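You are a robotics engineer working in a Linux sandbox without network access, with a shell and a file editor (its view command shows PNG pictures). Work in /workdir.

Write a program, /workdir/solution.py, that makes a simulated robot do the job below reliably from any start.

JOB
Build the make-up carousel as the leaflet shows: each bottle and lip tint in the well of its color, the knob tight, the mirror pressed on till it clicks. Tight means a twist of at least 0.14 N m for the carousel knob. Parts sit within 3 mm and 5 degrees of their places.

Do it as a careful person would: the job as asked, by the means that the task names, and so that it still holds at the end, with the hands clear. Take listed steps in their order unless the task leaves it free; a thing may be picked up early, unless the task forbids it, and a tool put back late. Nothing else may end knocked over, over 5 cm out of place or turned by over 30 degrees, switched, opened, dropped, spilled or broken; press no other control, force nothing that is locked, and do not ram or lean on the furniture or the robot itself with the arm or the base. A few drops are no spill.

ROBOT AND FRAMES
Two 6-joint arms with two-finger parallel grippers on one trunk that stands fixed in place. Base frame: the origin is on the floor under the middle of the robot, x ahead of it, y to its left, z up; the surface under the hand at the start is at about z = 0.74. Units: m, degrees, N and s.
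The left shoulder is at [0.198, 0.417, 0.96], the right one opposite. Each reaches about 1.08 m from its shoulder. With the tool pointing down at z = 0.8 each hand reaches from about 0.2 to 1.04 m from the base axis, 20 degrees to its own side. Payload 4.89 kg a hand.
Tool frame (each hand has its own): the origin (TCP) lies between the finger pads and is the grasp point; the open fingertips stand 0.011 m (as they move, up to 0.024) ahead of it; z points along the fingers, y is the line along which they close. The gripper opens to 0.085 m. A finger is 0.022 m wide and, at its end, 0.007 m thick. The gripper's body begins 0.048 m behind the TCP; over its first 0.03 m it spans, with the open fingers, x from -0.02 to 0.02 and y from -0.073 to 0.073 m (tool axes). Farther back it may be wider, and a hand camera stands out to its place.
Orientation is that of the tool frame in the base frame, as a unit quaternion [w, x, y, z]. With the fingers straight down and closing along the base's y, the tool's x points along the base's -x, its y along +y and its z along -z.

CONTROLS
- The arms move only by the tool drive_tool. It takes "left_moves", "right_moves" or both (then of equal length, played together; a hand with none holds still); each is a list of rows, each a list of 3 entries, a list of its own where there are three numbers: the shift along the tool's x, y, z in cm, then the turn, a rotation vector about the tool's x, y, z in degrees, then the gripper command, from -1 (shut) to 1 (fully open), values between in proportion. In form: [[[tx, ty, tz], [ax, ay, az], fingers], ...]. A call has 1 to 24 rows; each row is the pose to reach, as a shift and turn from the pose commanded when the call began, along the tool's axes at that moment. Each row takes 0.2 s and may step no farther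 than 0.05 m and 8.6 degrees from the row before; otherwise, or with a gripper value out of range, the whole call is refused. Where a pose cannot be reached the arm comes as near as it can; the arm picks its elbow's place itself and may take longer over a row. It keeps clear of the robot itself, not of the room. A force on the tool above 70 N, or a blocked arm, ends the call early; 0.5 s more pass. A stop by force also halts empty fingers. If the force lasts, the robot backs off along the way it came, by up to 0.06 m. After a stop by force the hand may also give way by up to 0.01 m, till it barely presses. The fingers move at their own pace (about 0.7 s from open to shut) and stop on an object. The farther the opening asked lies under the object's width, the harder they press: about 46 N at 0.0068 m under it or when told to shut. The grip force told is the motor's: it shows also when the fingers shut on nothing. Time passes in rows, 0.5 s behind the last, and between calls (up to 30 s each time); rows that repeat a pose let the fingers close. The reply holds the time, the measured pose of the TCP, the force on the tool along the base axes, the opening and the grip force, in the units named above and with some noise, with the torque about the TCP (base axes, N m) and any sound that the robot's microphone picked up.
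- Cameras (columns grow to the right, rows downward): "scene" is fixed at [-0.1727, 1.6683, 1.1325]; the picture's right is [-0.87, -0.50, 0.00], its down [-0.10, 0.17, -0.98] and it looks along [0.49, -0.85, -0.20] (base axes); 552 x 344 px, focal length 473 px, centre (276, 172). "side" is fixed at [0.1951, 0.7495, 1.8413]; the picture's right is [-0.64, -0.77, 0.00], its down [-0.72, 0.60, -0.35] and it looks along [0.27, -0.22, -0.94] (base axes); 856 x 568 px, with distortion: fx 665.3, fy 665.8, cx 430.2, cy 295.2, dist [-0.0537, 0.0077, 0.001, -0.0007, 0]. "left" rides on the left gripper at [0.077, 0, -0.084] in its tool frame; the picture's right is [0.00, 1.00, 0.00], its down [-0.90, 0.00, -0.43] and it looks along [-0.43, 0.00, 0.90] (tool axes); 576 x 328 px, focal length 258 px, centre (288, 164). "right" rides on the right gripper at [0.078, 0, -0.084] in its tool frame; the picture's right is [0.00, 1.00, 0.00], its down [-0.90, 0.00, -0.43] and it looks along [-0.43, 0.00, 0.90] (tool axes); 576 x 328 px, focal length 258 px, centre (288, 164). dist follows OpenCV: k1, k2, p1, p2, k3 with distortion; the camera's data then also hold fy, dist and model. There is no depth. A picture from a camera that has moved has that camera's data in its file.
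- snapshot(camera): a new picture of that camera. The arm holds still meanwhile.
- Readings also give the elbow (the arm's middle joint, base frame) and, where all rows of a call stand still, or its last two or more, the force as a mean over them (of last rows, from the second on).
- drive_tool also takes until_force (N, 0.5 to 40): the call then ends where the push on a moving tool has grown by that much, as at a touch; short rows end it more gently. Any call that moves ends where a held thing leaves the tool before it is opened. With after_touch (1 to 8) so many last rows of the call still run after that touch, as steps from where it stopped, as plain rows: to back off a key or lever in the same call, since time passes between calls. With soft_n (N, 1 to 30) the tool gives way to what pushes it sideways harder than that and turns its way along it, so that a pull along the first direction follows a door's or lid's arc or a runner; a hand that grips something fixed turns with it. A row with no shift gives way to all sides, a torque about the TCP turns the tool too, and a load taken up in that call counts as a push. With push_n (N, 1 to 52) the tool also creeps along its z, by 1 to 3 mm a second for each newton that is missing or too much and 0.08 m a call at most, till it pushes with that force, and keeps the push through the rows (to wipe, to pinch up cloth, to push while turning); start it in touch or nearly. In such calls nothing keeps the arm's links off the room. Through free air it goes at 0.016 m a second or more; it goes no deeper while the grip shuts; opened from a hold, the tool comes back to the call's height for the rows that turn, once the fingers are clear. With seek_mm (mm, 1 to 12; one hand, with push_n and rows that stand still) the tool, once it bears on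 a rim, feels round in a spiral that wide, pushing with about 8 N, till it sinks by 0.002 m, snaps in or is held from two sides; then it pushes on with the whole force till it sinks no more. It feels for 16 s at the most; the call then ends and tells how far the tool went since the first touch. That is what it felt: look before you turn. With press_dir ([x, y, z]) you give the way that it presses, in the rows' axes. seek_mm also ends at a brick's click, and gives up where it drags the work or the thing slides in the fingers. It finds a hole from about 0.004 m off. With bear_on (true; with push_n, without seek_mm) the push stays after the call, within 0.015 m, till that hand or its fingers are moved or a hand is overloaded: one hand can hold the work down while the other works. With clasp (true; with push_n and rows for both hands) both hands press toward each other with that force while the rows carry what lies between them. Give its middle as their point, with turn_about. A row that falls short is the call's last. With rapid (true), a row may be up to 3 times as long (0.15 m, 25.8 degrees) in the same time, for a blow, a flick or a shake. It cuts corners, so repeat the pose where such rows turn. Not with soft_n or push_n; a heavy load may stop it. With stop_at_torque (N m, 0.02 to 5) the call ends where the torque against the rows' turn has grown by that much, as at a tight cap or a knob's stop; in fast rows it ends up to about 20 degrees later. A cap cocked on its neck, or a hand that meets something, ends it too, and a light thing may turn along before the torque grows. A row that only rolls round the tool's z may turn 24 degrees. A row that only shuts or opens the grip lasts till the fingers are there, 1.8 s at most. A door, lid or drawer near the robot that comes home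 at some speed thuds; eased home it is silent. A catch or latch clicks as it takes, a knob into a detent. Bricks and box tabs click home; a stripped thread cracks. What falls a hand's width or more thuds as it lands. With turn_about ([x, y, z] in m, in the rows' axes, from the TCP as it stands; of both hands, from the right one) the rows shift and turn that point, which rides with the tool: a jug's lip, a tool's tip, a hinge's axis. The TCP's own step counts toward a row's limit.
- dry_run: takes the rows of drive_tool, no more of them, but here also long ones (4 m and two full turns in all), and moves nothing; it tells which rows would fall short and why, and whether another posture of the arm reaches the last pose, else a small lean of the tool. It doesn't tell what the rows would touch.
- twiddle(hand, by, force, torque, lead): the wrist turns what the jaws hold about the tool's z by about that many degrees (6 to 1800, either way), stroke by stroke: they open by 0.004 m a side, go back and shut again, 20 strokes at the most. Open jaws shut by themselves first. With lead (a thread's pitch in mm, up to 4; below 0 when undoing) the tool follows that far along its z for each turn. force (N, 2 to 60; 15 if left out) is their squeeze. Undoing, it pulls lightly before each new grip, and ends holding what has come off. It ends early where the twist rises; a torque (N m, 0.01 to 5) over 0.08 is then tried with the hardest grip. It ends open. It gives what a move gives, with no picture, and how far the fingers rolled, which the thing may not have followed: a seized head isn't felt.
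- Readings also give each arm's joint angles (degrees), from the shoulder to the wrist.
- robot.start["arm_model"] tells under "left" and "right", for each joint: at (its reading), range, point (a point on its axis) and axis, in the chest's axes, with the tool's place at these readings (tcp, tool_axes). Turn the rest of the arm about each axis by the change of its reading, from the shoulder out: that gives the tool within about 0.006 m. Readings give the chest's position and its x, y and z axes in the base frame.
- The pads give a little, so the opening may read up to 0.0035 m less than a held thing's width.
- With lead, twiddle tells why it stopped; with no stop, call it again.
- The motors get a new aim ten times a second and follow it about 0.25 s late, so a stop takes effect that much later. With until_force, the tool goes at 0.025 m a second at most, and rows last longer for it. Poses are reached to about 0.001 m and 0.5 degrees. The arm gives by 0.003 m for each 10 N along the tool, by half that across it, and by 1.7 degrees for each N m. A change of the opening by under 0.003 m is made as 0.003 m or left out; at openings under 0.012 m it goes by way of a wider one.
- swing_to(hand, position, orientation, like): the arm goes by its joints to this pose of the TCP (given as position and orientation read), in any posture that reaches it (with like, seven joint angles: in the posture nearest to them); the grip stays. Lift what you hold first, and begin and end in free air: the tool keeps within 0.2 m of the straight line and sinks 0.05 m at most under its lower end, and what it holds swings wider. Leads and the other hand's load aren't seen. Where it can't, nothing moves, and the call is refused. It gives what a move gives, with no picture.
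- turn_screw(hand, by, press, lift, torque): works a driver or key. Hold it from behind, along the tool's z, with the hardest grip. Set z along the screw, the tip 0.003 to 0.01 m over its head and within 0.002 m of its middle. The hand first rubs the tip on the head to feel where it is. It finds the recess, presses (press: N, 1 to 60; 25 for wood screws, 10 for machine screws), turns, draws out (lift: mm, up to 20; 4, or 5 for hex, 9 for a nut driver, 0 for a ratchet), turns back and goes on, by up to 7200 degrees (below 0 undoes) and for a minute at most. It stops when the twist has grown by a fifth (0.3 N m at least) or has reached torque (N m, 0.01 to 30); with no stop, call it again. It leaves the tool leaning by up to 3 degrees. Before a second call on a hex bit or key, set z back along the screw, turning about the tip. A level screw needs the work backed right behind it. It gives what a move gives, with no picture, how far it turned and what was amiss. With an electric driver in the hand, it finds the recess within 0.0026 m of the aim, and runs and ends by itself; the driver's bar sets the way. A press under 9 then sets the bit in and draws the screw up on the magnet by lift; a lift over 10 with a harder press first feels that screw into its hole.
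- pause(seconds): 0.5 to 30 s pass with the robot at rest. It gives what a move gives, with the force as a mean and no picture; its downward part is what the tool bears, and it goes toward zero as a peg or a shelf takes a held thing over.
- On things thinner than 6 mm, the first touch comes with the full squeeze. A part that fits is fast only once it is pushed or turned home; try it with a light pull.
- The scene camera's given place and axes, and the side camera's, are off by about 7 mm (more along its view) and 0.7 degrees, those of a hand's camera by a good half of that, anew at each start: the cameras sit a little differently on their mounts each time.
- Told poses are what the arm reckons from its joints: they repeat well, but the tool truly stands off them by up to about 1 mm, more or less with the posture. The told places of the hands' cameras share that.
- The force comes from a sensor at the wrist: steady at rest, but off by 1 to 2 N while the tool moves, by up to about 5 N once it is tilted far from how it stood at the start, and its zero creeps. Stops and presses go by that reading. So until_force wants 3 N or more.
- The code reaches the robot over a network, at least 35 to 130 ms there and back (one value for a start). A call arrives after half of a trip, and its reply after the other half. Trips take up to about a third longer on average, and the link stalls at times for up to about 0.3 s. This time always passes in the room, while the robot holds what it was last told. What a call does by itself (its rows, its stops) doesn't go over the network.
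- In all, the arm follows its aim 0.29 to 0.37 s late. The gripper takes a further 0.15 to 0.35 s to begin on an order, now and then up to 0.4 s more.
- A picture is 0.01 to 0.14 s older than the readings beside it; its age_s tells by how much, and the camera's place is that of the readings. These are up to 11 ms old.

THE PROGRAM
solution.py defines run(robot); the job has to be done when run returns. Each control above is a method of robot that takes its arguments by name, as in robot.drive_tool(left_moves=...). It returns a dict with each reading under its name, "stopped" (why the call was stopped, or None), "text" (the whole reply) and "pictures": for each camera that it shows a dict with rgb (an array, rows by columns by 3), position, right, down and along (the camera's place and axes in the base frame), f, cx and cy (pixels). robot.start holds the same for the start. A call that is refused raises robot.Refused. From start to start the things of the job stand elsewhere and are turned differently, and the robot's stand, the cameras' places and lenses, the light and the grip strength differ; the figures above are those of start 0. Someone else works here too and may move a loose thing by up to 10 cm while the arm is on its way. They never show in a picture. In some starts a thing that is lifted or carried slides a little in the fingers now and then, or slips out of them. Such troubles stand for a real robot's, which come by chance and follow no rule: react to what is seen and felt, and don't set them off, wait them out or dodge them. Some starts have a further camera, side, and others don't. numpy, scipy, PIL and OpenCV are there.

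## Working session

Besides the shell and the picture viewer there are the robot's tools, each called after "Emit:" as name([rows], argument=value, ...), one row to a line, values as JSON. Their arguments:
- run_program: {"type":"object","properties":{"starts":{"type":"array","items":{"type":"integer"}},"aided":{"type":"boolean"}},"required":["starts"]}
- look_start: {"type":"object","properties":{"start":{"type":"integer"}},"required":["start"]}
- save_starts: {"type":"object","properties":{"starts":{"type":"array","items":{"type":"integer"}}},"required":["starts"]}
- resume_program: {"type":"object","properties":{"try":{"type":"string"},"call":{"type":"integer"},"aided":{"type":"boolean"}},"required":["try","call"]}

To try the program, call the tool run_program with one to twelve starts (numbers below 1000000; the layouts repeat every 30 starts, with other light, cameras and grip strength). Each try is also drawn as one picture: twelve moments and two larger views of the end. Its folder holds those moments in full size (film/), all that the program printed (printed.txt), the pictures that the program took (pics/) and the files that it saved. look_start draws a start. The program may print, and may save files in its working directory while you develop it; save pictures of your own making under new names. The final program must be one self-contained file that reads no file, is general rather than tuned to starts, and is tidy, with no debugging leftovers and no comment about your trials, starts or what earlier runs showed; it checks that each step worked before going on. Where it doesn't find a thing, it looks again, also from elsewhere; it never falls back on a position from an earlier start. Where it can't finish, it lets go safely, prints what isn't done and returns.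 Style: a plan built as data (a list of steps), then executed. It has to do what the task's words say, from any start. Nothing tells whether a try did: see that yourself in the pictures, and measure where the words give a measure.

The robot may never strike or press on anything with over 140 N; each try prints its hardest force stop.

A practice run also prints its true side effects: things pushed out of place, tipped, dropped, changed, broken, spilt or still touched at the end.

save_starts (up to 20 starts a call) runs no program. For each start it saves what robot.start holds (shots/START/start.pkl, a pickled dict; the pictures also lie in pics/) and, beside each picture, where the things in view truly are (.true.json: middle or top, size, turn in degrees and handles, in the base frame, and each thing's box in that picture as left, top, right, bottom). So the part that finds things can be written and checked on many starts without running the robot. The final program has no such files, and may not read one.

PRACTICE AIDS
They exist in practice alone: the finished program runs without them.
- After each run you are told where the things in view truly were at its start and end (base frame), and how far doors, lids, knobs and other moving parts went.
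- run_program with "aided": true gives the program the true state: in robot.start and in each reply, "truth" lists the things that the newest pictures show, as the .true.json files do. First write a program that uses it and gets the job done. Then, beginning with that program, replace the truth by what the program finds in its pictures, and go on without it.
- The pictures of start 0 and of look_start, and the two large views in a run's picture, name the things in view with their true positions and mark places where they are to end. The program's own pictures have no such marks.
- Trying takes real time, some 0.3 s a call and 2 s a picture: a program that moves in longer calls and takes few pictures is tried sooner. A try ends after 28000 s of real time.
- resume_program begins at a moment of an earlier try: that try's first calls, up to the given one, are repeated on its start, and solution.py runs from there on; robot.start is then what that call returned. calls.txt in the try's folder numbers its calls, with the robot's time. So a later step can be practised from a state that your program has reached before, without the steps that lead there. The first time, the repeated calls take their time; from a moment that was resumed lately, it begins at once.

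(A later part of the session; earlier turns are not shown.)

View /workdir/runs/030_start8/film.png

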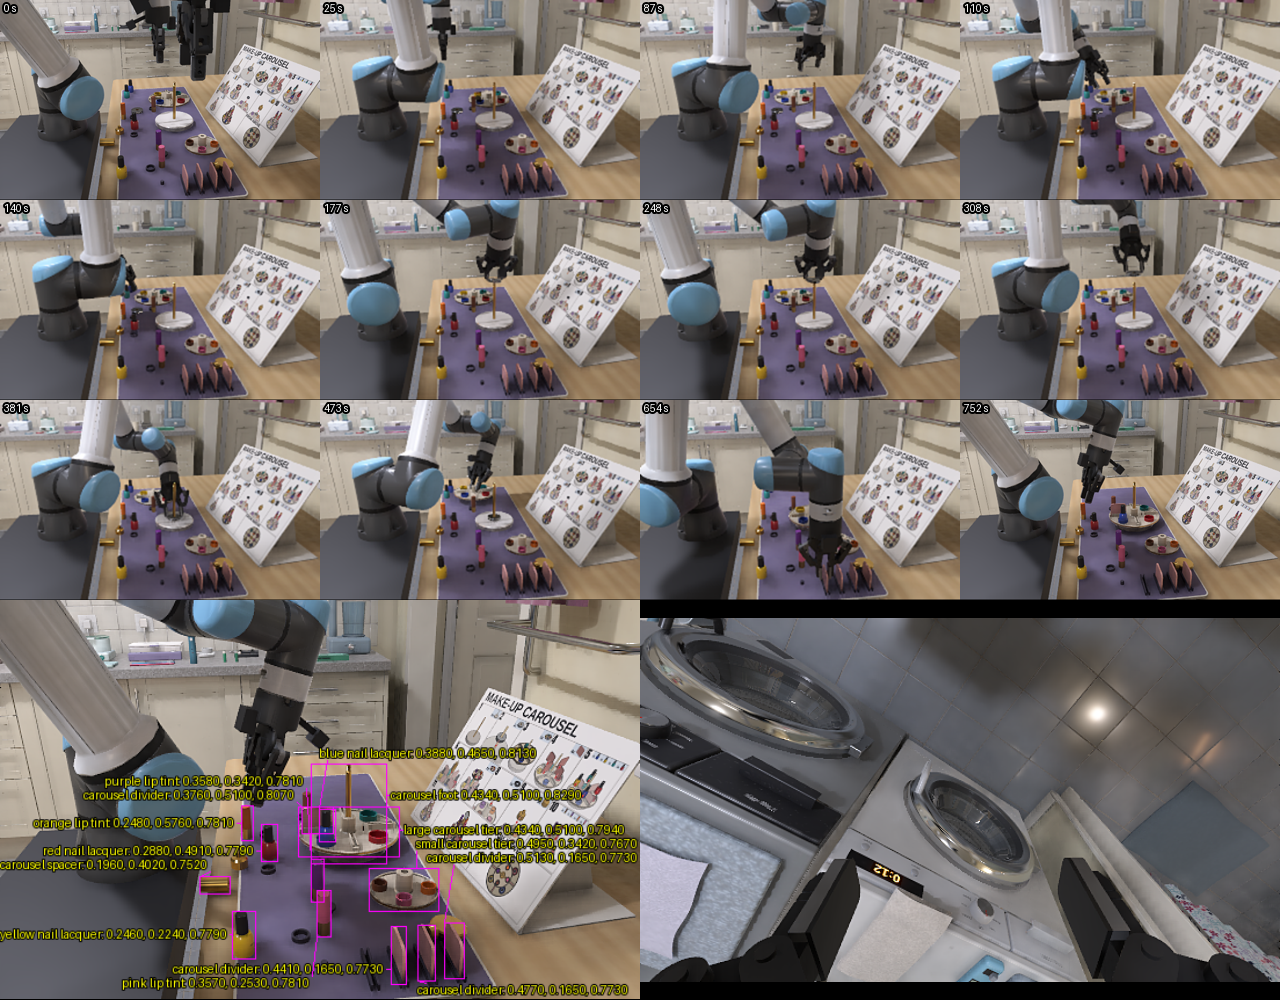

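```bash
cd /workdir; wc -l src/*.py exp/dev.py; cat src/a_geometry.py src/b_parts.py
```

```text
   222 src/a_geometry.py
   123 src/b_parts.py
    94 src/c_gripper.py
   318 src/d_fit.py
   121 src/f_scene.py
   270 src/g_hand.py
   259 src/h_search.py
   257 src/i_grasp.py
   240 src/j_look.py
   395 src/k_work.py
    30 src/l_plan.py
   102 exp/dev.py
  2431 total
import collections
import contextlib
import functools
import itertools
import math
from dataclasses import dataclass, replace

import cv2
import numpy as np
from scipy import ndimage
from scipy.spatial import KDTree
from scipy.spatial.transform import Rotation

# ---------------------------------------------------------------------------
# Frames and solids
# ---------------------------------------------------------------------------

MM = 0.001
UP = np.array([0.0, 0.0, 1.0])
BOX_CORNERS = np.array(list(itertools.product((-1.0, 1.0), repeat=3)))
RIM_POINTS = np.array([[np.cos(a), np.sin(a), z] for a in np.arange(20) * np.pi / 10 for z in (-1, 1)])


def unit(vector):
    vector = np.asarray(vector, float)
    return vector / (np.linalg.norm(vector, axis=-1, keepdims=True) + 1e-12)


def dot(a, b):
    return (a * b).sum(-1)


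def turn(x=0.0, y=0.0, z=0.0):
    """The rotation matrix of a rotation vector in degrees."""
    return cv2.Rodrigues(np.radians([float(x), float(y), float(z)]))[0]


def turn_of(matrix):
    """The rotation vector of a rotation matrix, in degrees."""
    return Rotation.from_matrix(matrix).as_rotvec(degrees=True)


def turn_onto(source, target):
    """The shortest rotation that takes one direction to another."""
    return Rotation.align_vectors([target], [source])[0].as_matrix()


def angle_between(a, b):
    return float(np.degrees(np.arccos(np.clip(unit(a) @ unit(b), -1.0, 1.0))))


def bearing_of(vector):
    return float(np.degrees(np.arctan2(vector[1], vector[0])))


def toward(degrees):
    return np.array([np.cos(np.radians(degrees)), np.sin(np.radians(degrees)), 0.0])


def wrap(degrees, period=360.0):
    return (degrees + period / 2) % period - period / 2


def flat_distance(a, b):
    return float(np.hypot(a[0] - b[0], a[1] - b[1]))


class Pose:
    """A rigid frame, or an array of them: its origin p and its axes, the columns of R."""

    def __init__(self, p=(0.0, 0.0, 0.0), R=None):
        self.p = np.array(p, float)
        self.R = np.eye(3) if R is None else np.array(R, float)

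    @classmethod
    def stack(cls, poses):
        return cls([pose.p for pose in poses], [pose.R for pose in poses])

    def __getitem__(self, index):
        return Pose(self.p[index], self.R[index])

    def __matmul__(self, other):
        if isinstance(other, Pose):
            return Pose(self.p + (self.R @ other.p[..., None])[..., 0], self.R @ other.R)
        origin = self.p if self.p.ndim == 1 else self.p[..., None, :]
        return np.asarray(other, float) @ self.R.swapaxes(-1, -2) + origin

    @property
    def inverse(self):
        return Pose(-self.R.T @ self.p, self.R.T)

    @property
    def axis(self):
        return self.R[..., 2]

    @property
    def tilt(self):
        return angle_between(self.axis, UP)

    def moved(self, shift):
        return Pose(self.p + shift, self.R)

    def raised(self, height):
        return self.moved(UP * height)

    def turned(self, rotation, about):
        return Pose(about + rotation @ (self.p - about), rotation @ self.R)

    def blend(self, other, share):
        rotation = turn(*(turn_of(self.R.T @ other.R) * share))
        return Pose(self.p + (other.p - self.p) * share, self.R @ rotation)

    def gap(self, other):
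        """Distance and angle to another frame."""
        return (float(np.linalg.norm(other.p - self.p)),
                float(np.linalg.norm(turn_of(self.R.T @ other.R))))


@dataclass
class Piece:
    """A cylinder about its z or a box, with its paint and the edges that show well."""
    pose: Pose
    half: np.ndarray
    round: bool
    paint: str = ""
    edges: str = ""

    @property
    def solid(self):
        return self.half[2] > 0

    def corners(self, grow=0.0):
        """The corners of the box, or points round both rims of the cylinder."""
        return self.pose @ ((RIM_POINTS if self.round else BOX_CORNERS) * (self.half + grow))


def cylinder(radius, low, high, paint="", edges="", at=(0.0, 0.0), axes=None):
    """A cylinder in millimetres; edges names its top rim, bottom rim and sides (t, b, s)."""
    frame = Pose(np.array([*at, 0.0][:3]) * MM, axes)
    return Piece(frame @ Pose([0, 0, (low + high) / 2 * MM]),
                 np.array([radius, radius, (high - low) / 2]) * MM, True, paint, edges)


def box(xs, ys, zs, paint="", edges="", frame=None):
    """A box from three ranges in millimetres; edges names those along x, y and z."""
    spans = np.sort(np.array([xs, ys, zs], float)) * MM
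    return Piece((frame or Pose()) @ Pose(spans.mean(1)), (spans[:, 1] - spans[:, 0]) / 2,
                 False, paint, edges)


class Solids:
    """Pieces, each in its place, laid out for ray casting and distance queries."""

    def __init__(self, *placed):
        poses = [pose @ piece.pose for pose, pieces in placed for piece in pieces if piece.solid]
        self.pieces = [piece for _, pieces in placed for piece in pieces if piece.solid]
        self.p = np.array([pose.p for pose in poses]).reshape(-1, 3)
        self.R = np.array([pose.R for pose in poses]).reshape(-1, 3, 3)
        self.half = np.array([piece.half for piece in self.pieces]).reshape(-1, 3)
        self.round = np.array([piece.round for piece in self.pieces], bool)

    def corners(self):
        return np.vstack([Pose(p, R) @ piece.pose.inverse @ piece.corners()
                          for p, R, piece in zip(self.p, self.R, self.pieces)])

    def distance(self, points):
        """Signed distance of each point to the nearest piece."""
        local = np.abs((points[None] - self.p[:, None]) @ self.R)
        radial = np.hypot(local[self.round, :, 0], local[self.round, :, 1])
        local[self.round, :, 0], local[self.round, :, 1] = radial, 0.0
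        out = local - self.half[:, None]
        outside = np.sqrt((np.maximum(out, 0.0) ** 2).sum(2))
        return (outside + np.minimum(out.max(2), 0.0)).min(0, initial=np.inf)

    def cast(self, origin, rays, grow=0.0):
        """Where each ray first meets a piece, in lengths of the ray, and which piece."""
        if not self.pieces:
            return np.full(len(rays), np.inf), np.zeros(len(rays), int)
        half = np.maximum(self.half + grow, 1e-6)[:, None]
        start = (origin - self.p)[:, None] @ self.R
        way = rays[None] @ self.R + 1e-12
        ends = (-half - start) / way, (half - start) / way
        enter, leave = np.minimum(*ends), np.maximum(*ends)
        enter, leave = enter.max(2), leave.min(2)
        o, d = start[self.round, :, :2], way[self.round, :, :2]
        a, b = (d * d).sum(2), (o * d).sum(2)
        square = b * b - a * ((o * o).sum(2) - half[self.round, :, 0] ** 2)
        root = np.sqrt(np.maximum(square, 0.0))
        enter[self.round] = np.maximum(enter[self.round],
                                       np.where(square > 0, (-b - root) / a, np.inf))
        leave[self.round] = np.minimum(leave[self.round], (root - b) / a)
        depth = np.where((enter < leave) & (enter > 0), enter, np.inf)
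        return depth.min(0), depth.argmin(0)

    def lowest(self, frame=Pose()):
        """The height of the lowest point, with the pieces given in that frame."""
        drop = np.abs(frame.R[2] @ self.R) * self.half
        across = np.where(self.round, np.hypot(drop[:, 0], drop[:, 1]), drop[:, 0] + drop[:, 1])
        return float(((frame @ self.p)[:, 2] - across - drop[:, 2]).min())


def extent_of(pieces):
    """A radius about their frame's origin that holds all the pieces."""
    return max(math.hypot(*piece.pose.p) + math.hypot(*piece.half[piece.round:]) for piece in pieces)


def surface_points(pieces, spacing):
    """Points that cover the surfaces of the pieces."""
    clouds = []
    for piece in Solids((Pose(), pieces)).pieces:
        ticks = [np.linspace(-h, h, int(np.ceil(2 * h / spacing)) + 1) for h in piece.half]
        grid = np.stack(np.meshgrid(*ticks), -1).reshape(-1, 3)
        grid = grid[(np.abs(grid) >= piece.half - 1e-9).any(1)]
        if piece.round:
            square = np.abs(grid[:, :2]).max(1, keepdims=True)
            grid[:, :2] = unit(grid[:, :2]) * square
        clouds.append(piece.pose @ grid)
    cloud = np.vstack(clouds)
    return cloud[np.unique(np.round(cloud / (0.6 * spacing)), axis=0, return_index=True)[1]]


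# ---------------------------------------------------------------------------
# The parts of the kit. Each frame stands in the middle of the part's underside.
# ---------------------------------------------------------------------------

BOTTLES = ("red", "teal", "yellow", "blue")
TINTS = ("pink", "orange", "purple", "brown")
KIT = ("foot", "bearing", "large tier", *["divider"] * 4, *[f"{colour} bottle" for colour in BOTTLES], "spacer",
       "small tier", "washer", "knob", *[f"{colour} tint" for colour in TINTS], "mirror")
LARGE_PARTS = ["foot", "large tier", "small tier"]
TABLE_LEVEL, TRAY_THICKNESS = 0.740, 0.008
PLATE = 5.2
SLOT_RADIUS = 57.0
MIRROR_RADIUS, MIRROR_CENTRE = 26.1, 41.1
WELLS = {colour: toward(45 + 90 * i)[:2] * 65.0 for i, colour in enumerate(BOTTLES)}
WELLS |= {colour: toward(90 * i)[:2] * 38.0 for i, colour in enumerate(TINTS)}


def rim(radius, level, at=(0.0, 0.0)):
    """A round edge that takes up no room, as that of a hole or a thin lip."""
    return cylinder(radius, level, level, "", "t", at)


def slot_pieces(index):
    frame = Pose(R=turn(z=90 * index))
    return [box((35, 81), (side * 2.25, side * 5.25), (PLATE, 16.6), "cream", "x", frame)
            for side in (-1, 1)] + [
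        box((start, start + 3), (-5.3, 5.3), (PLATE, 15), "cream", "", frame)
        for start in (25.5, 85.6)]


def well_pieces(colours, radius, top):
    return [cylinder(radius, PLATE, top, colour, "tbs", WELLS[colour]) for colour in colours]


@dataclass
class Shape:
    """A kind of part.

    symmetry: the turn about its axis after which it looks the same, 0 for a round part.
    flips: either end may be up. tilts: the tilts at which it can rest.
    """
    pieces: list
    height: float
    symmetry: float = 0.0
    flips: bool = False
    tilts: tuple = (0,)

    def __post_init__(self):
        self.cloud = surface_points(self.pieces, 4 * MM)
        self.middle = UP * self.height / 2
        self.radius = float(np.hypot(self.cloud[:, 0], self.cloud[:, 1]).max())
        self.shiny = {piece.paint for piece in self.pieces} <= {"gold", "steel", ""}
        self.extent = float(np.linalg.norm(self.cloud - self.middle, axis=1).max())

    def stances(self):
        """Its poses at rest, with its middle over the origin."""
        poses = [Pose(-turn(x=tilt) @ self.middle, turn(x=tilt)) for tilt in self.tilts]
        poses = [pose.raised(-Solids((pose, self.pieces)).lowest()) for pose in poses]
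        return [Pose() if pose.tilt < 1 else pose for pose in poses]


SHAPES = {
    "foot": Shape([cylinder(60, 0, 4), cylinder(70, 4, 17, "marble", "tb"), cylinder(67.1, 17, 20.3, "marble", "t"),
                   cylinder(4.7, 20.3, 146.5, "", "s"), cylinder(3.9, 146.5, 160.3, "", "ts")], 0.1615),
    "bearing": Shape([cylinder(23.8, 0.3, 8.5, "steel", "tb"), rim(5.1, 8.5)], 0.0088, 0, True, (0, 15)),
    "large tier": Shape([cylinder(92, 0, PLATE, "cream"), rim(92.2, 7.7), cylinder(13, PLATE, 33.5, "cream", "ts"),
                         rim(5.1, 33.5), *well_pieces(BOTTLES, 17.05, 16.0),
                         *[piece for i in range(4) for piece in slot_pieces(i)]], 0.034, 360),
    "divider": Shape([box((-28, 28), (-2, 2), (2, 40.5), "rose", "z"), box((-26, 26), (-2, 2), (0, 3), "rose"),
                      box((-18.5, 18.5), (-2, 2), (0, 50), "rose", "x"),
                      *[cylinder(radius, -2, 2, "rose", "s", (side * (28 - radius), 0, level), turn(x=90))
                        for side in (-1, 1) for radius, level in ((2, 2), (9.5, 40.5))]], 0.050, 180, tilts=(0, 90)),
    "spacer": Shape([cylinder(12.7, 0, 45.9, "gold", "tbs"), rim(6.7, 45.9)], 0.046, 0, True, (0, 90)),
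    "small tier": Shape([cylinder(54, 0, PLATE, "cream"), rim(54.3, 7.7), cylinder(12.9, PLATE, 37.6, "cream", "ts"),
                         rim(5.2, 37.6), *well_pieces(TINTS, 12.0, 16.4)], 0.038, 360),
    "washer": Shape([cylinder(12.8, 0, 1.5, "iron", "t"), rim(4.4, 1.5)], 0.0015, 0, True),
    "knob": Shape([cylinder(13.5, 0, 1.5, "gold"), cylinder(15, 1.5, 15.7, "gold", "tbs"),
                   cylinder(12, 15.7, 19.2, "gold"), cylinder(5, 19.2, 29, "gold", "ts"), rim(4.2, 0)], 0.0295, tilts=(0, 22, 90, 127)),
    "mirror": Shape([cylinder(10.7, 0, 12.2, "gold", "tbs"), cylinder(6, 12.2, 16, "gold"),
                     *[cylinder(radius, -half, half, "gold", edges, (0, 0, MIRROR_CENTRE), turn(x=90))
                       for radius, half, edges in ((MIRROR_RADIUS, 1.0, "tb"), (24.3, 3.8, ""))]],
                    0.067, 180, tilts=(97,)),
    "cup": Shape([cylinder(12.3, 0, 6, "shade", "tb"), rim(9.6, 6)], 0.006),
    "peg": Shape([cylinder(4.2, 0, 10, "shade", "tbs")], 0.010),
    "pedestal": Shape([cylinder(8, 0, 8.8), cylinder(4.2, 8.8, 14.8, "", "t")], 0.015),
    "rack": Shape([box((-35, 35), (side * 2.4, side * 6.4), (0, 10)) for side in (-1, 1)], 0.010, 180),
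}
SHAPES |= {f"{colour} bottle": Shape([cylinder(12, 0, 1.8, colour), cylinder(13.7, 1.8, 28, colour, "bs"),
                                      cylinder(11.5, 28, 33.6, colour), cylinder(7.85, 33.6, 61, "black", "tbs")],
                                     0.062, tilts=(0, 90))
           for colour in BOTTLES}
SHAPES |= {f"{colour} tint": Shape([cylinder(8.6, 0.5, 22, "gold", "bs"), cylinder(9, 22, 65.3, colour, "tbs")],
                                   0.066, tilts=(0, 90))
           for colour in TINTS}

# Parts that come on a stand, with the height at which they rest on it.
STANDS = {"divider": ("rack", 0.0), "washer": ("pedestal", 8.8 * MM)}
SHAPES |= {f"{kind} on {stand}": Shape(
    [replace(piece, pose=piece.pose.raised(height)) for piece in SHAPES[kind].pieces] + SHAPES[stand].pieces,
    SHAPES[kind].height + height, SHAPES[kind].symmetry) for kind, (stand, height) in STANDS.items()}


@dataclass(eq=False)
class Thing:
    """A part as the program believes it to stand."""
    kind: str
    pose: Pose
    score: float = 0.0
    host: "Thing" = None

    @property
    def shape(self):
        return SHAPES[self.kind]

    @property
    def placed(self):
        return self.pose, self.shape.pieces

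    @property
    def middle(self):
        return self.pose @ self.shape.middle
```

```bash
cd /workdir; cat src/k_work.py
```

```text
# ---------------------------------------------------------------------------
# Taking parts and putting them in their places
# ---------------------------------------------------------------------------

TOUCH, LIGHT_TOUCH = 5.0, 3.5
CREEP = 1 * MM
LOOK_HEIGHT = 0.03
TOLERANCE = 3 * MM
ATTEMPTS = 10
UNMOVED = ("foot", *STANDS)
STROKES, TIGHT = 20, 0.21
DIPS = [np.zeros(3)] * 2 + [toward(137.5 * k) * 0.45 * k ** 0.5 * MM for k in range(1, 14)]


@dataclass(frozen=True)
class Step:
    """A part and its seat, in millimetres and degrees in the frame of its host.

    entry: the height at which its underside first meets the host; bite: how far it then goes in freely.
    yaw: its turn, if that matters; like: the part that it is to be turned like.
    finish: what is done once it is in. spare: how far above its seat it is let go.
    """
    kind: str
    host: str
    height: float
    entry: float
    at: tuple = (0.0, 0.0)
    yaw: float = None
    like: str = None
    finish: str = "sink"
    bite: float = 5.0
    spare: float = 0.0

    def seat(self, scene):
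        host = scene.one(self.host).pose
        axes = scene.one(self.like).pose.R if self.like else host.R @ turn(z=self.yaw or 0.0)
        return Pose(host @ (np.append(self.at, self.height) * MM), axes)

    @property
    def depth(self):
        return (self.entry - self.height) * MM

    def landings(self, scene):
        seat, rise = self.seat(scene).raised(self.spare * MM), self.depth + LOOK_HEIGHT
        if self.like and SHAPES[self.kind].symmetry == 180:
            return [Landing(seat @ Pose(R=turn(z=yaw)), rise, 40.0 * (yaw > 0)) for yaw in range(0, 180, 45)]
        return [Landing(seat, rise, spin_cost=40.0 * bool(self.like))]

    def suits(self, grasp):
        """A part to be screwed on has to be held on the tool's axis."""
        return self.finish != "screw" or (grasp.tool.axis[2] < -0.999 and np.hypot(*grasp.tool.p[:2]) < 0.1 * MM)


class Fitting:
    """The last stretch of a held part's way, from just over its host to its seat."""

    def __init__(self, step, transfer, lookout):
        self.step, self.transfer, self.lookout, self.scene = step, transfer, lookout, lookout.scene
        self.hand, self.thing = transfer.hand, transfer.hand.load
        self.spin = step.seat(self.scene).inverse @ transfer.goal.raised(-step.spare * MM)
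        self.marks = [self.scene.top_deck()] + ([self.scene.one("knob")] if step.host == "knob" else [])
        self.views = []

    @property
    def seat(self):
        return self.step.seat(self.scene) @ self.spin

    def tool_at(self, height):
        """Where the tool is when the part is that high over its seat."""
        return self.seat.raised(height) @ self.hand.grip.inverse

    @property
    def height(self):
        return self.hand.pose.p[2] - self.tool_at(0.0).p[2]

    @property
    def hover(self):
        return self.tool_at(self.step.depth + LOOK_HEIGHT)

    def arrive(self):
        if not self.hand.travel(self.hover, then=[self.tool_at(0.0)]):
            self.hand.shunned.append(self.tool_at(0.0))
            raise Setback(f"no way to the {self.step.host}")

    def withdraw(self):
        hand = self.hand
        hand.drive(straight(hand.pose, hand.pose.raised(max(0.0, self.hover.p[2] - hand.pose.p[2])), 0.02))

    def look(self):
        """Brings the load and the carousel up to date, and tells how well the carousel was seen."""
        self.views.append(self.hand.look())
        self.lookout.follow_load(self.hand, self.views[-1])
        return max([self.lookout.follow_host(mark, self.views, self.thing) for mark in self.marks])

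    def line_up(self):
        hand = self.hand
        if self.step.host in ("foot", "knob"):
            self.views += hand.look_from_both_sides(self.marks[0])
            hand.move(self.hover)
        if self.look() < SEEN and self.lookout.doubt_carousel():
            raise Setback("the carousel is no longer where it was")
        if hand.pose.gap(self.hover)[0] > 8 * MM:
            self.arrive()
            self.look()
        if hand.lower(self.tool_at(self.step.depth + 4 * MM), TOUCH) > SEATED:
            self.gauge()
        self.look()

    def gauge(self):
        """Feels how low the part hangs in the fingers by setting it on the rim beside its opening."""
        hand, depth = self.hand, self.step.depth
        aside = toward(heading_of(hand.pose.R) + 90) * 4.5 * MM
        self.withdraw()
        hand.move(self.hover.moved(aside))
        if hand.lower(self.tool_at(depth - 6 * MM).moved(aside), LIGHT_TOUCH, 2 * CREEP) > SEATED:
            print("gauge", mm(depth - self.height))
            hand.grip = hand.pose.inverse @ self.thing.pose.raised(depth - self.height)
        hand.move(hand.pose.raised(depth + 6 * MM - self.height))

    def find_way_in(self):
        """Dips the part into its opening, a little to one side and another where it catches."""
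        hand, depth, bite = self.hand, self.step.depth, self.step.bite * MM
        for count, offset in enumerate(DIPS):
            hand.move(self.tool_at(depth + 2.5 * MM).moved(offset))
            if not bite or hand.lower(self.tool_at(depth - bite).moved(offset), LIGHT_TOUCH, CREEP) < bite / 2:
                return
            print("caught", mm(self.height - depth))
            if abs(self.height - depth) > 2.5 * MM or count % 5 == 2:
                self.gauge()
            else:
                hand.move(hand.pose.raised(5 * MM))
            self.views = []
            self.look()
        raise Setback(f"the {self.step.kind} does not go in")

    def sink(self):
        """Lowers the part to its seat, and presses it there if it stops short."""
        hand, spare = self.hand, self.step.spare * MM
        goal = hand.pose.raised(spare - self.height)
        if self.height > spare + 8 * MM:
            hand.lower(goal.raised(4 * MM), TOUCH)
        hand.lower(goal.raised(0.0 if spare else -5 * MM), LIGHT_TOUCH, CREEP)
        print(self.step.kind, "touch", mm(self.height))
        if self.height > spare + SEATED:
            hand.press_down(goal)
            print(self.step.kind, "pressed", mm(self.height))
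        return True

    def screw(self):
        """Runs the knob down its thread stroke by stroke and tightens it."""
        hand = self.hand
        hand.lower(self.tool_at(SEATED), 3.0, CREEP)
        hand.load = None
        for _ in range(STROKES):
            if hand.roll_left < 60:
                hand.regrip(self.transfer.release)
            pace = ROW_ROLL if self.height > 4 * MM else 15.0
            print("stroke", mm(self.height), hand.roll_left, hand.twist)
            if hand.roll(hand.roll_left, pace, push_n=3, stop_at_torque=0.08)["stopped"] and self.tighten():
                return True
        return False

    def tighten(self):
        """Turns on in small steps while the twist grows, bearing down so that the foot stays; tells if it is tight."""
        hand = self.hand
        idle = hand.regrip(self.transfer.release)
        for count in range(16):
            hand.roll(3.0, 3.0, push_n=15)
            twist = hand.twist - idle
            print("twist", hand.twist, idle)
            if twist > TIGHT or twist < 0.01 * (count - 2):
                break
        hand.drive([hand.pose] * 4, push_n=1)
        return twist > TIGHT

    def press(self):
        """Pushes the part onto its pin till it clicks."""
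        hand, clicks = self.hand, self.hand.clicks
        hand.look()
        hand.lower(self.tool_at(-3 * MM), 3.5, CREEP)
        for _ in range(14):
            print("press", mm(self.height), hand.force.tolist(), hand.clicks - clicks)
            if hand.force[2] > 50 or hand.clicks > clicks or self.height < -4 * MM:
                break
            hand.drive([hand.pose.raised(-2 * MM)])
        hand.look()
        hand.lower(hand.pose.raised(-0.012), 6.0, 2 * MM)
        return hand.clicks > clicks

    def take_again(self, height):
        """Takes a new hold of the part where it has stayed, that high over its seat."""
        hand = self.hand
        hand.grip = self.transfer.grasp.tool.inverse
        self.arrive()
        hand.lower(self.tool_at(height), TOUCH)
        hand.jaws(0.0)
        hand.load = self.thing

    def carry_out(self, *actions):
        """Does these and then the step's finish, lets go, and tells whether the finish was felt to work."""
        hand, done = self.hand, False
        try:
            for action in actions:
                action()
            done = getattr(self, self.step.finish)()
        except Setback:
            if not hand.is_empty:
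                self.withdraw()
                raise
        hand.load = None
        hand.jaws(self.transfer.release)
        self.withdraw()
        return done

    def complete(self):
        """Puts the part in and makes sure by pictures that it sits; one that has stayed high is sent home again."""
        thing, lookout = self.thing, self.lookout
        self.arrive()
        done = self.carry_out(self.line_up, self.find_way_in)
        for tries_left in (2, 1, 0):
            left_at = thing.pose
            thing.host, thing.pose = self.scene.one(self.step.host), self.seat
            seen = lookout.find_on_seat(self.hand, thing, left_at)
            height = seen.pose.p[2] - self.seat.p[2]
            if seen.score < SEEN or flat_distance(seen.pose.p, self.seat.p) > TOLERANCE:
                return lookout.find_off_seat(thing, seen, done)
            if done and height < (SEATED if tries_left else TOLERANCE):
                return None
            if tries_left:
                done = self.carry_out(functools.partial(self.take_again, height))
        raise Failure(f"the {thing.kind} does not go home")


class Builder:
    def __init__(self, robot):
        self.robot, self.scene = robot, Scene()
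        self.hands = left, right = [Hand(robot, side, self.scene) for side in ("left", "right")]
        left.partner, right.partner = right, left
        self.lookout = Lookout(self.scene, self.hands)
        self.transfer = None

    def direct(self, step, thing, without=()):
        """The best transfer straight to the seat, sparing the second hand where the first does well."""
        options = []
        for hand in self.hands:
            if not options or options[0].cost > 25:
                options += filter(None, [Planner(hand, thing, without).transfer(step.landings(self.scene), step.suits)])
        return min(options, key=lambda option: option.cost + 15 * (not option.hand.camera.calibrated), default=None)

    def detours(self, thing):
        """Transfers to free spots on the tray."""
        for hand in self.hands:
            planner = Planner(hand, thing)
            yield from itertools.islice(filter(None, map(planner.transfer, planner.rests())), 4)

    def ways_on(self, step, thing):
        """Moves that may help where a thing cannot go straight to its seat, the surest first."""
        detours, seat = [], step.seat(self.scene)
        for transfer in self.detours(thing):
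            detours.append((thing, transfer))
            if self.direct(step, Thing(thing.kind, self.scene.at_rest(transfer.goal)), [thing]):
                yield detours[-1]
        neighbours = sorted((other for other in self.scene.loose() if other is not thing and other.kind not in UNMOVED),
                            key=lambda other: min(flat_distance(other.middle, thing.middle),
                                                  flat_distance(other.middle, seat.p) - 0.07))[:3]
        for count, other in enumerate(neighbours):
            if self.direct(step, thing, neighbours[:count + 1]):
                yield from ((other, transfer) for transfer in self.detours(other))
        yield from detours
        yield from ((other, transfer) for other in neighbours for transfer in self.detours(other))

    def attempt(self, step):
        """Moves one part, and tells whether that has brought the step's part to its seat."""
        scene, lookout = self.scene, self.lookout
        lookout.find(step.kind)
        thing = min(scene.loose(step.kind),
                    key=lambda each: (each.pose.tilt > 2, flat_distance(each.pose.p, self.hands[0].arm.base)))
        if thing.pose.tilt > 2 or thing.kind in ("bearing", "knob"):
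            lookout.inspect(thing)
        transfer = self.direct(step, thing)
        if transfer:
            self.take(thing, transfer)
            Fitting(step, transfer, lookout).complete()
            return True
        for thing, transfer in self.ways_on(step, thing):
            self.take(thing, transfer)
            if not self.set_down(transfer.goal):
                raise Setback(f"no way to set the {thing.kind} down")
            return False
        raise Failure(f"there is no way to take the {thing.kind}")

    def take(self, thing, transfer):
        hand, grasp, lookout = transfer.hand, transfer.grasp, self.lookout
        lookout.calibrate(hand)
        self.transfer, thing.pose, hand.asked = transfer, transfer.source, transfer.opening
        tool = thing.pose @ grasp.tool
        if not hand.travel(tool.raised(HOVER), then=[tool]):
            hand.shunned.append(tool)
            raise Setback(f"no way to the {thing.kind}")
        views = [hand.look()]
        lookout.confirm(thing, views)
        views += hand.look_from_both_sides(thing)
        lookout.confirm(thing, views)
        for other in lookout.audit(views, thing):
            raise Setback(f"the {other.kind} is no longer where it was")
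        tool = thing.pose @ grasp.tool
        hand.move(tool.raised(HOVER))
        if hand.lower(tool.raised(2 * MM), TOUCH + 2) > 2 * MM:
            hand.shunned.append(tool)
            lookout.lose(thing)
            raise Setback(f"something is in the way of the {thing.kind}")
        views.append(hand.look())
        lookout.confirm(thing, views)
        transfer.source = thing.pose
        is_flat = (thing.pose @ thing.shape.cloud)[:, 2].max() < self.scene.ground(thing.middle) + 6 * MM
        hand.move((thing.pose @ grasp.tool).raised(-MM * is_flat))
        off = (thing.pose @ grasp.tool).inverse @ hand.pose.p
        hand.jaws(0.0)
        if abs(hand.opening + 0.5 * MM - grasp.width) > 2.5 * MM:
            lookout.lose(thing)
            raise Setback(f"the fingers have missed the {thing.kind}")
        hand.load, hand.grip = thing, Pose(-off * [1, 0, 1]) @ grasp.tool.inverse
        hand.move(hand.pose.raised(0.025), step=0.01)
        lookout.follow_load(hand, hand.look())

    def let_go(self, rise):
        hand = self.transfer.hand
        hand.load = None
        hand.jaws(max(hand.asked, self.transfer.release))
        hand.drive(straight(hand.pose, hand.pose.raised(rise), 0.02))

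    def set_down(self, pose):
        """Leaves the load in that pose on what bears it there, if there is a way."""
        hand = self.transfer.hand
        thing, tool = hand.load, pose @ hand.grip.inverse
        if not hand.travel(tool.raised(0.04), then=[tool]):
            hand.shunned.append(tool)
            return False
        hand.lower(tool.raised(4 * MM), TOUCH)
        hand.lower(tool.raised(-5 * MM), 3.0, CREEP)
        self.let_go(HOVER)
        thing.pose = self.scene.at_rest(pose)
        return True

    def put_back(self):
        """Lays the load where it was taken from, or else in the same way on a free spot of the tray."""
        hand, source = self.transfer.hand, self.transfer.source
        thing, planner = hand.load, Planner(hand, hand.load)
        spots = itertools.product(self.scene.free_spots(thing, hand.arm.base, 6), range(0, 360, 45))
        for pose in [source] + [self.scene.on_ground(thing.shape, Pose(spot, turn(z=yaw) @ source.R))
                                for spot, yaw in spots]:
            tool = pose @ hand.grip.inverse
            if (hand.can_take(tool)
                    and planner.room_cost(tool, self.transfer.grasp.width, self.transfer.opening, HOVER) < np.inf):
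                self.transfer.release = self.transfer.opening
                if self.set_down(pose):
                    return self.lookout.lose(thing)
        raise Failure(f"there is no room to put the {thing.kind} down")

    def recover(self):
        """Gets the working hand empty and clear after a setback."""
        if self.transfer:
            hand = self.transfer.hand
            for _ in range(3):
                with contextlib.suppress(Setback):
                    if hand.load and not hand.is_empty:
                        self.put_back()
            if hand.load and not hand.is_empty:
                raise Failure(f"the {hand.load.kind} cannot be put down")
            if hand.load:
                self.lookout.lose(hand.load)
            self.let_go(0.03)
            self.transfer = None

    def clear_hands(self):
        with contextlib.suppress(Setback, Failure):
            self.recover()
            for hand in self.hands:
                hand.park()

    def perform(self, step):
        for hand in self.hands:
            hand.shunned.clear()
        for _ in range(ATTEMPTS):
            try:
                done = self.attempt(step)
                self.transfer = None
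                if done:
                    return
            except Setback as setback:
                print(f"Trying again: {setback}.")
                self.recover()
        raise Failure(f"the {step.kind} could not be put in its place")
```

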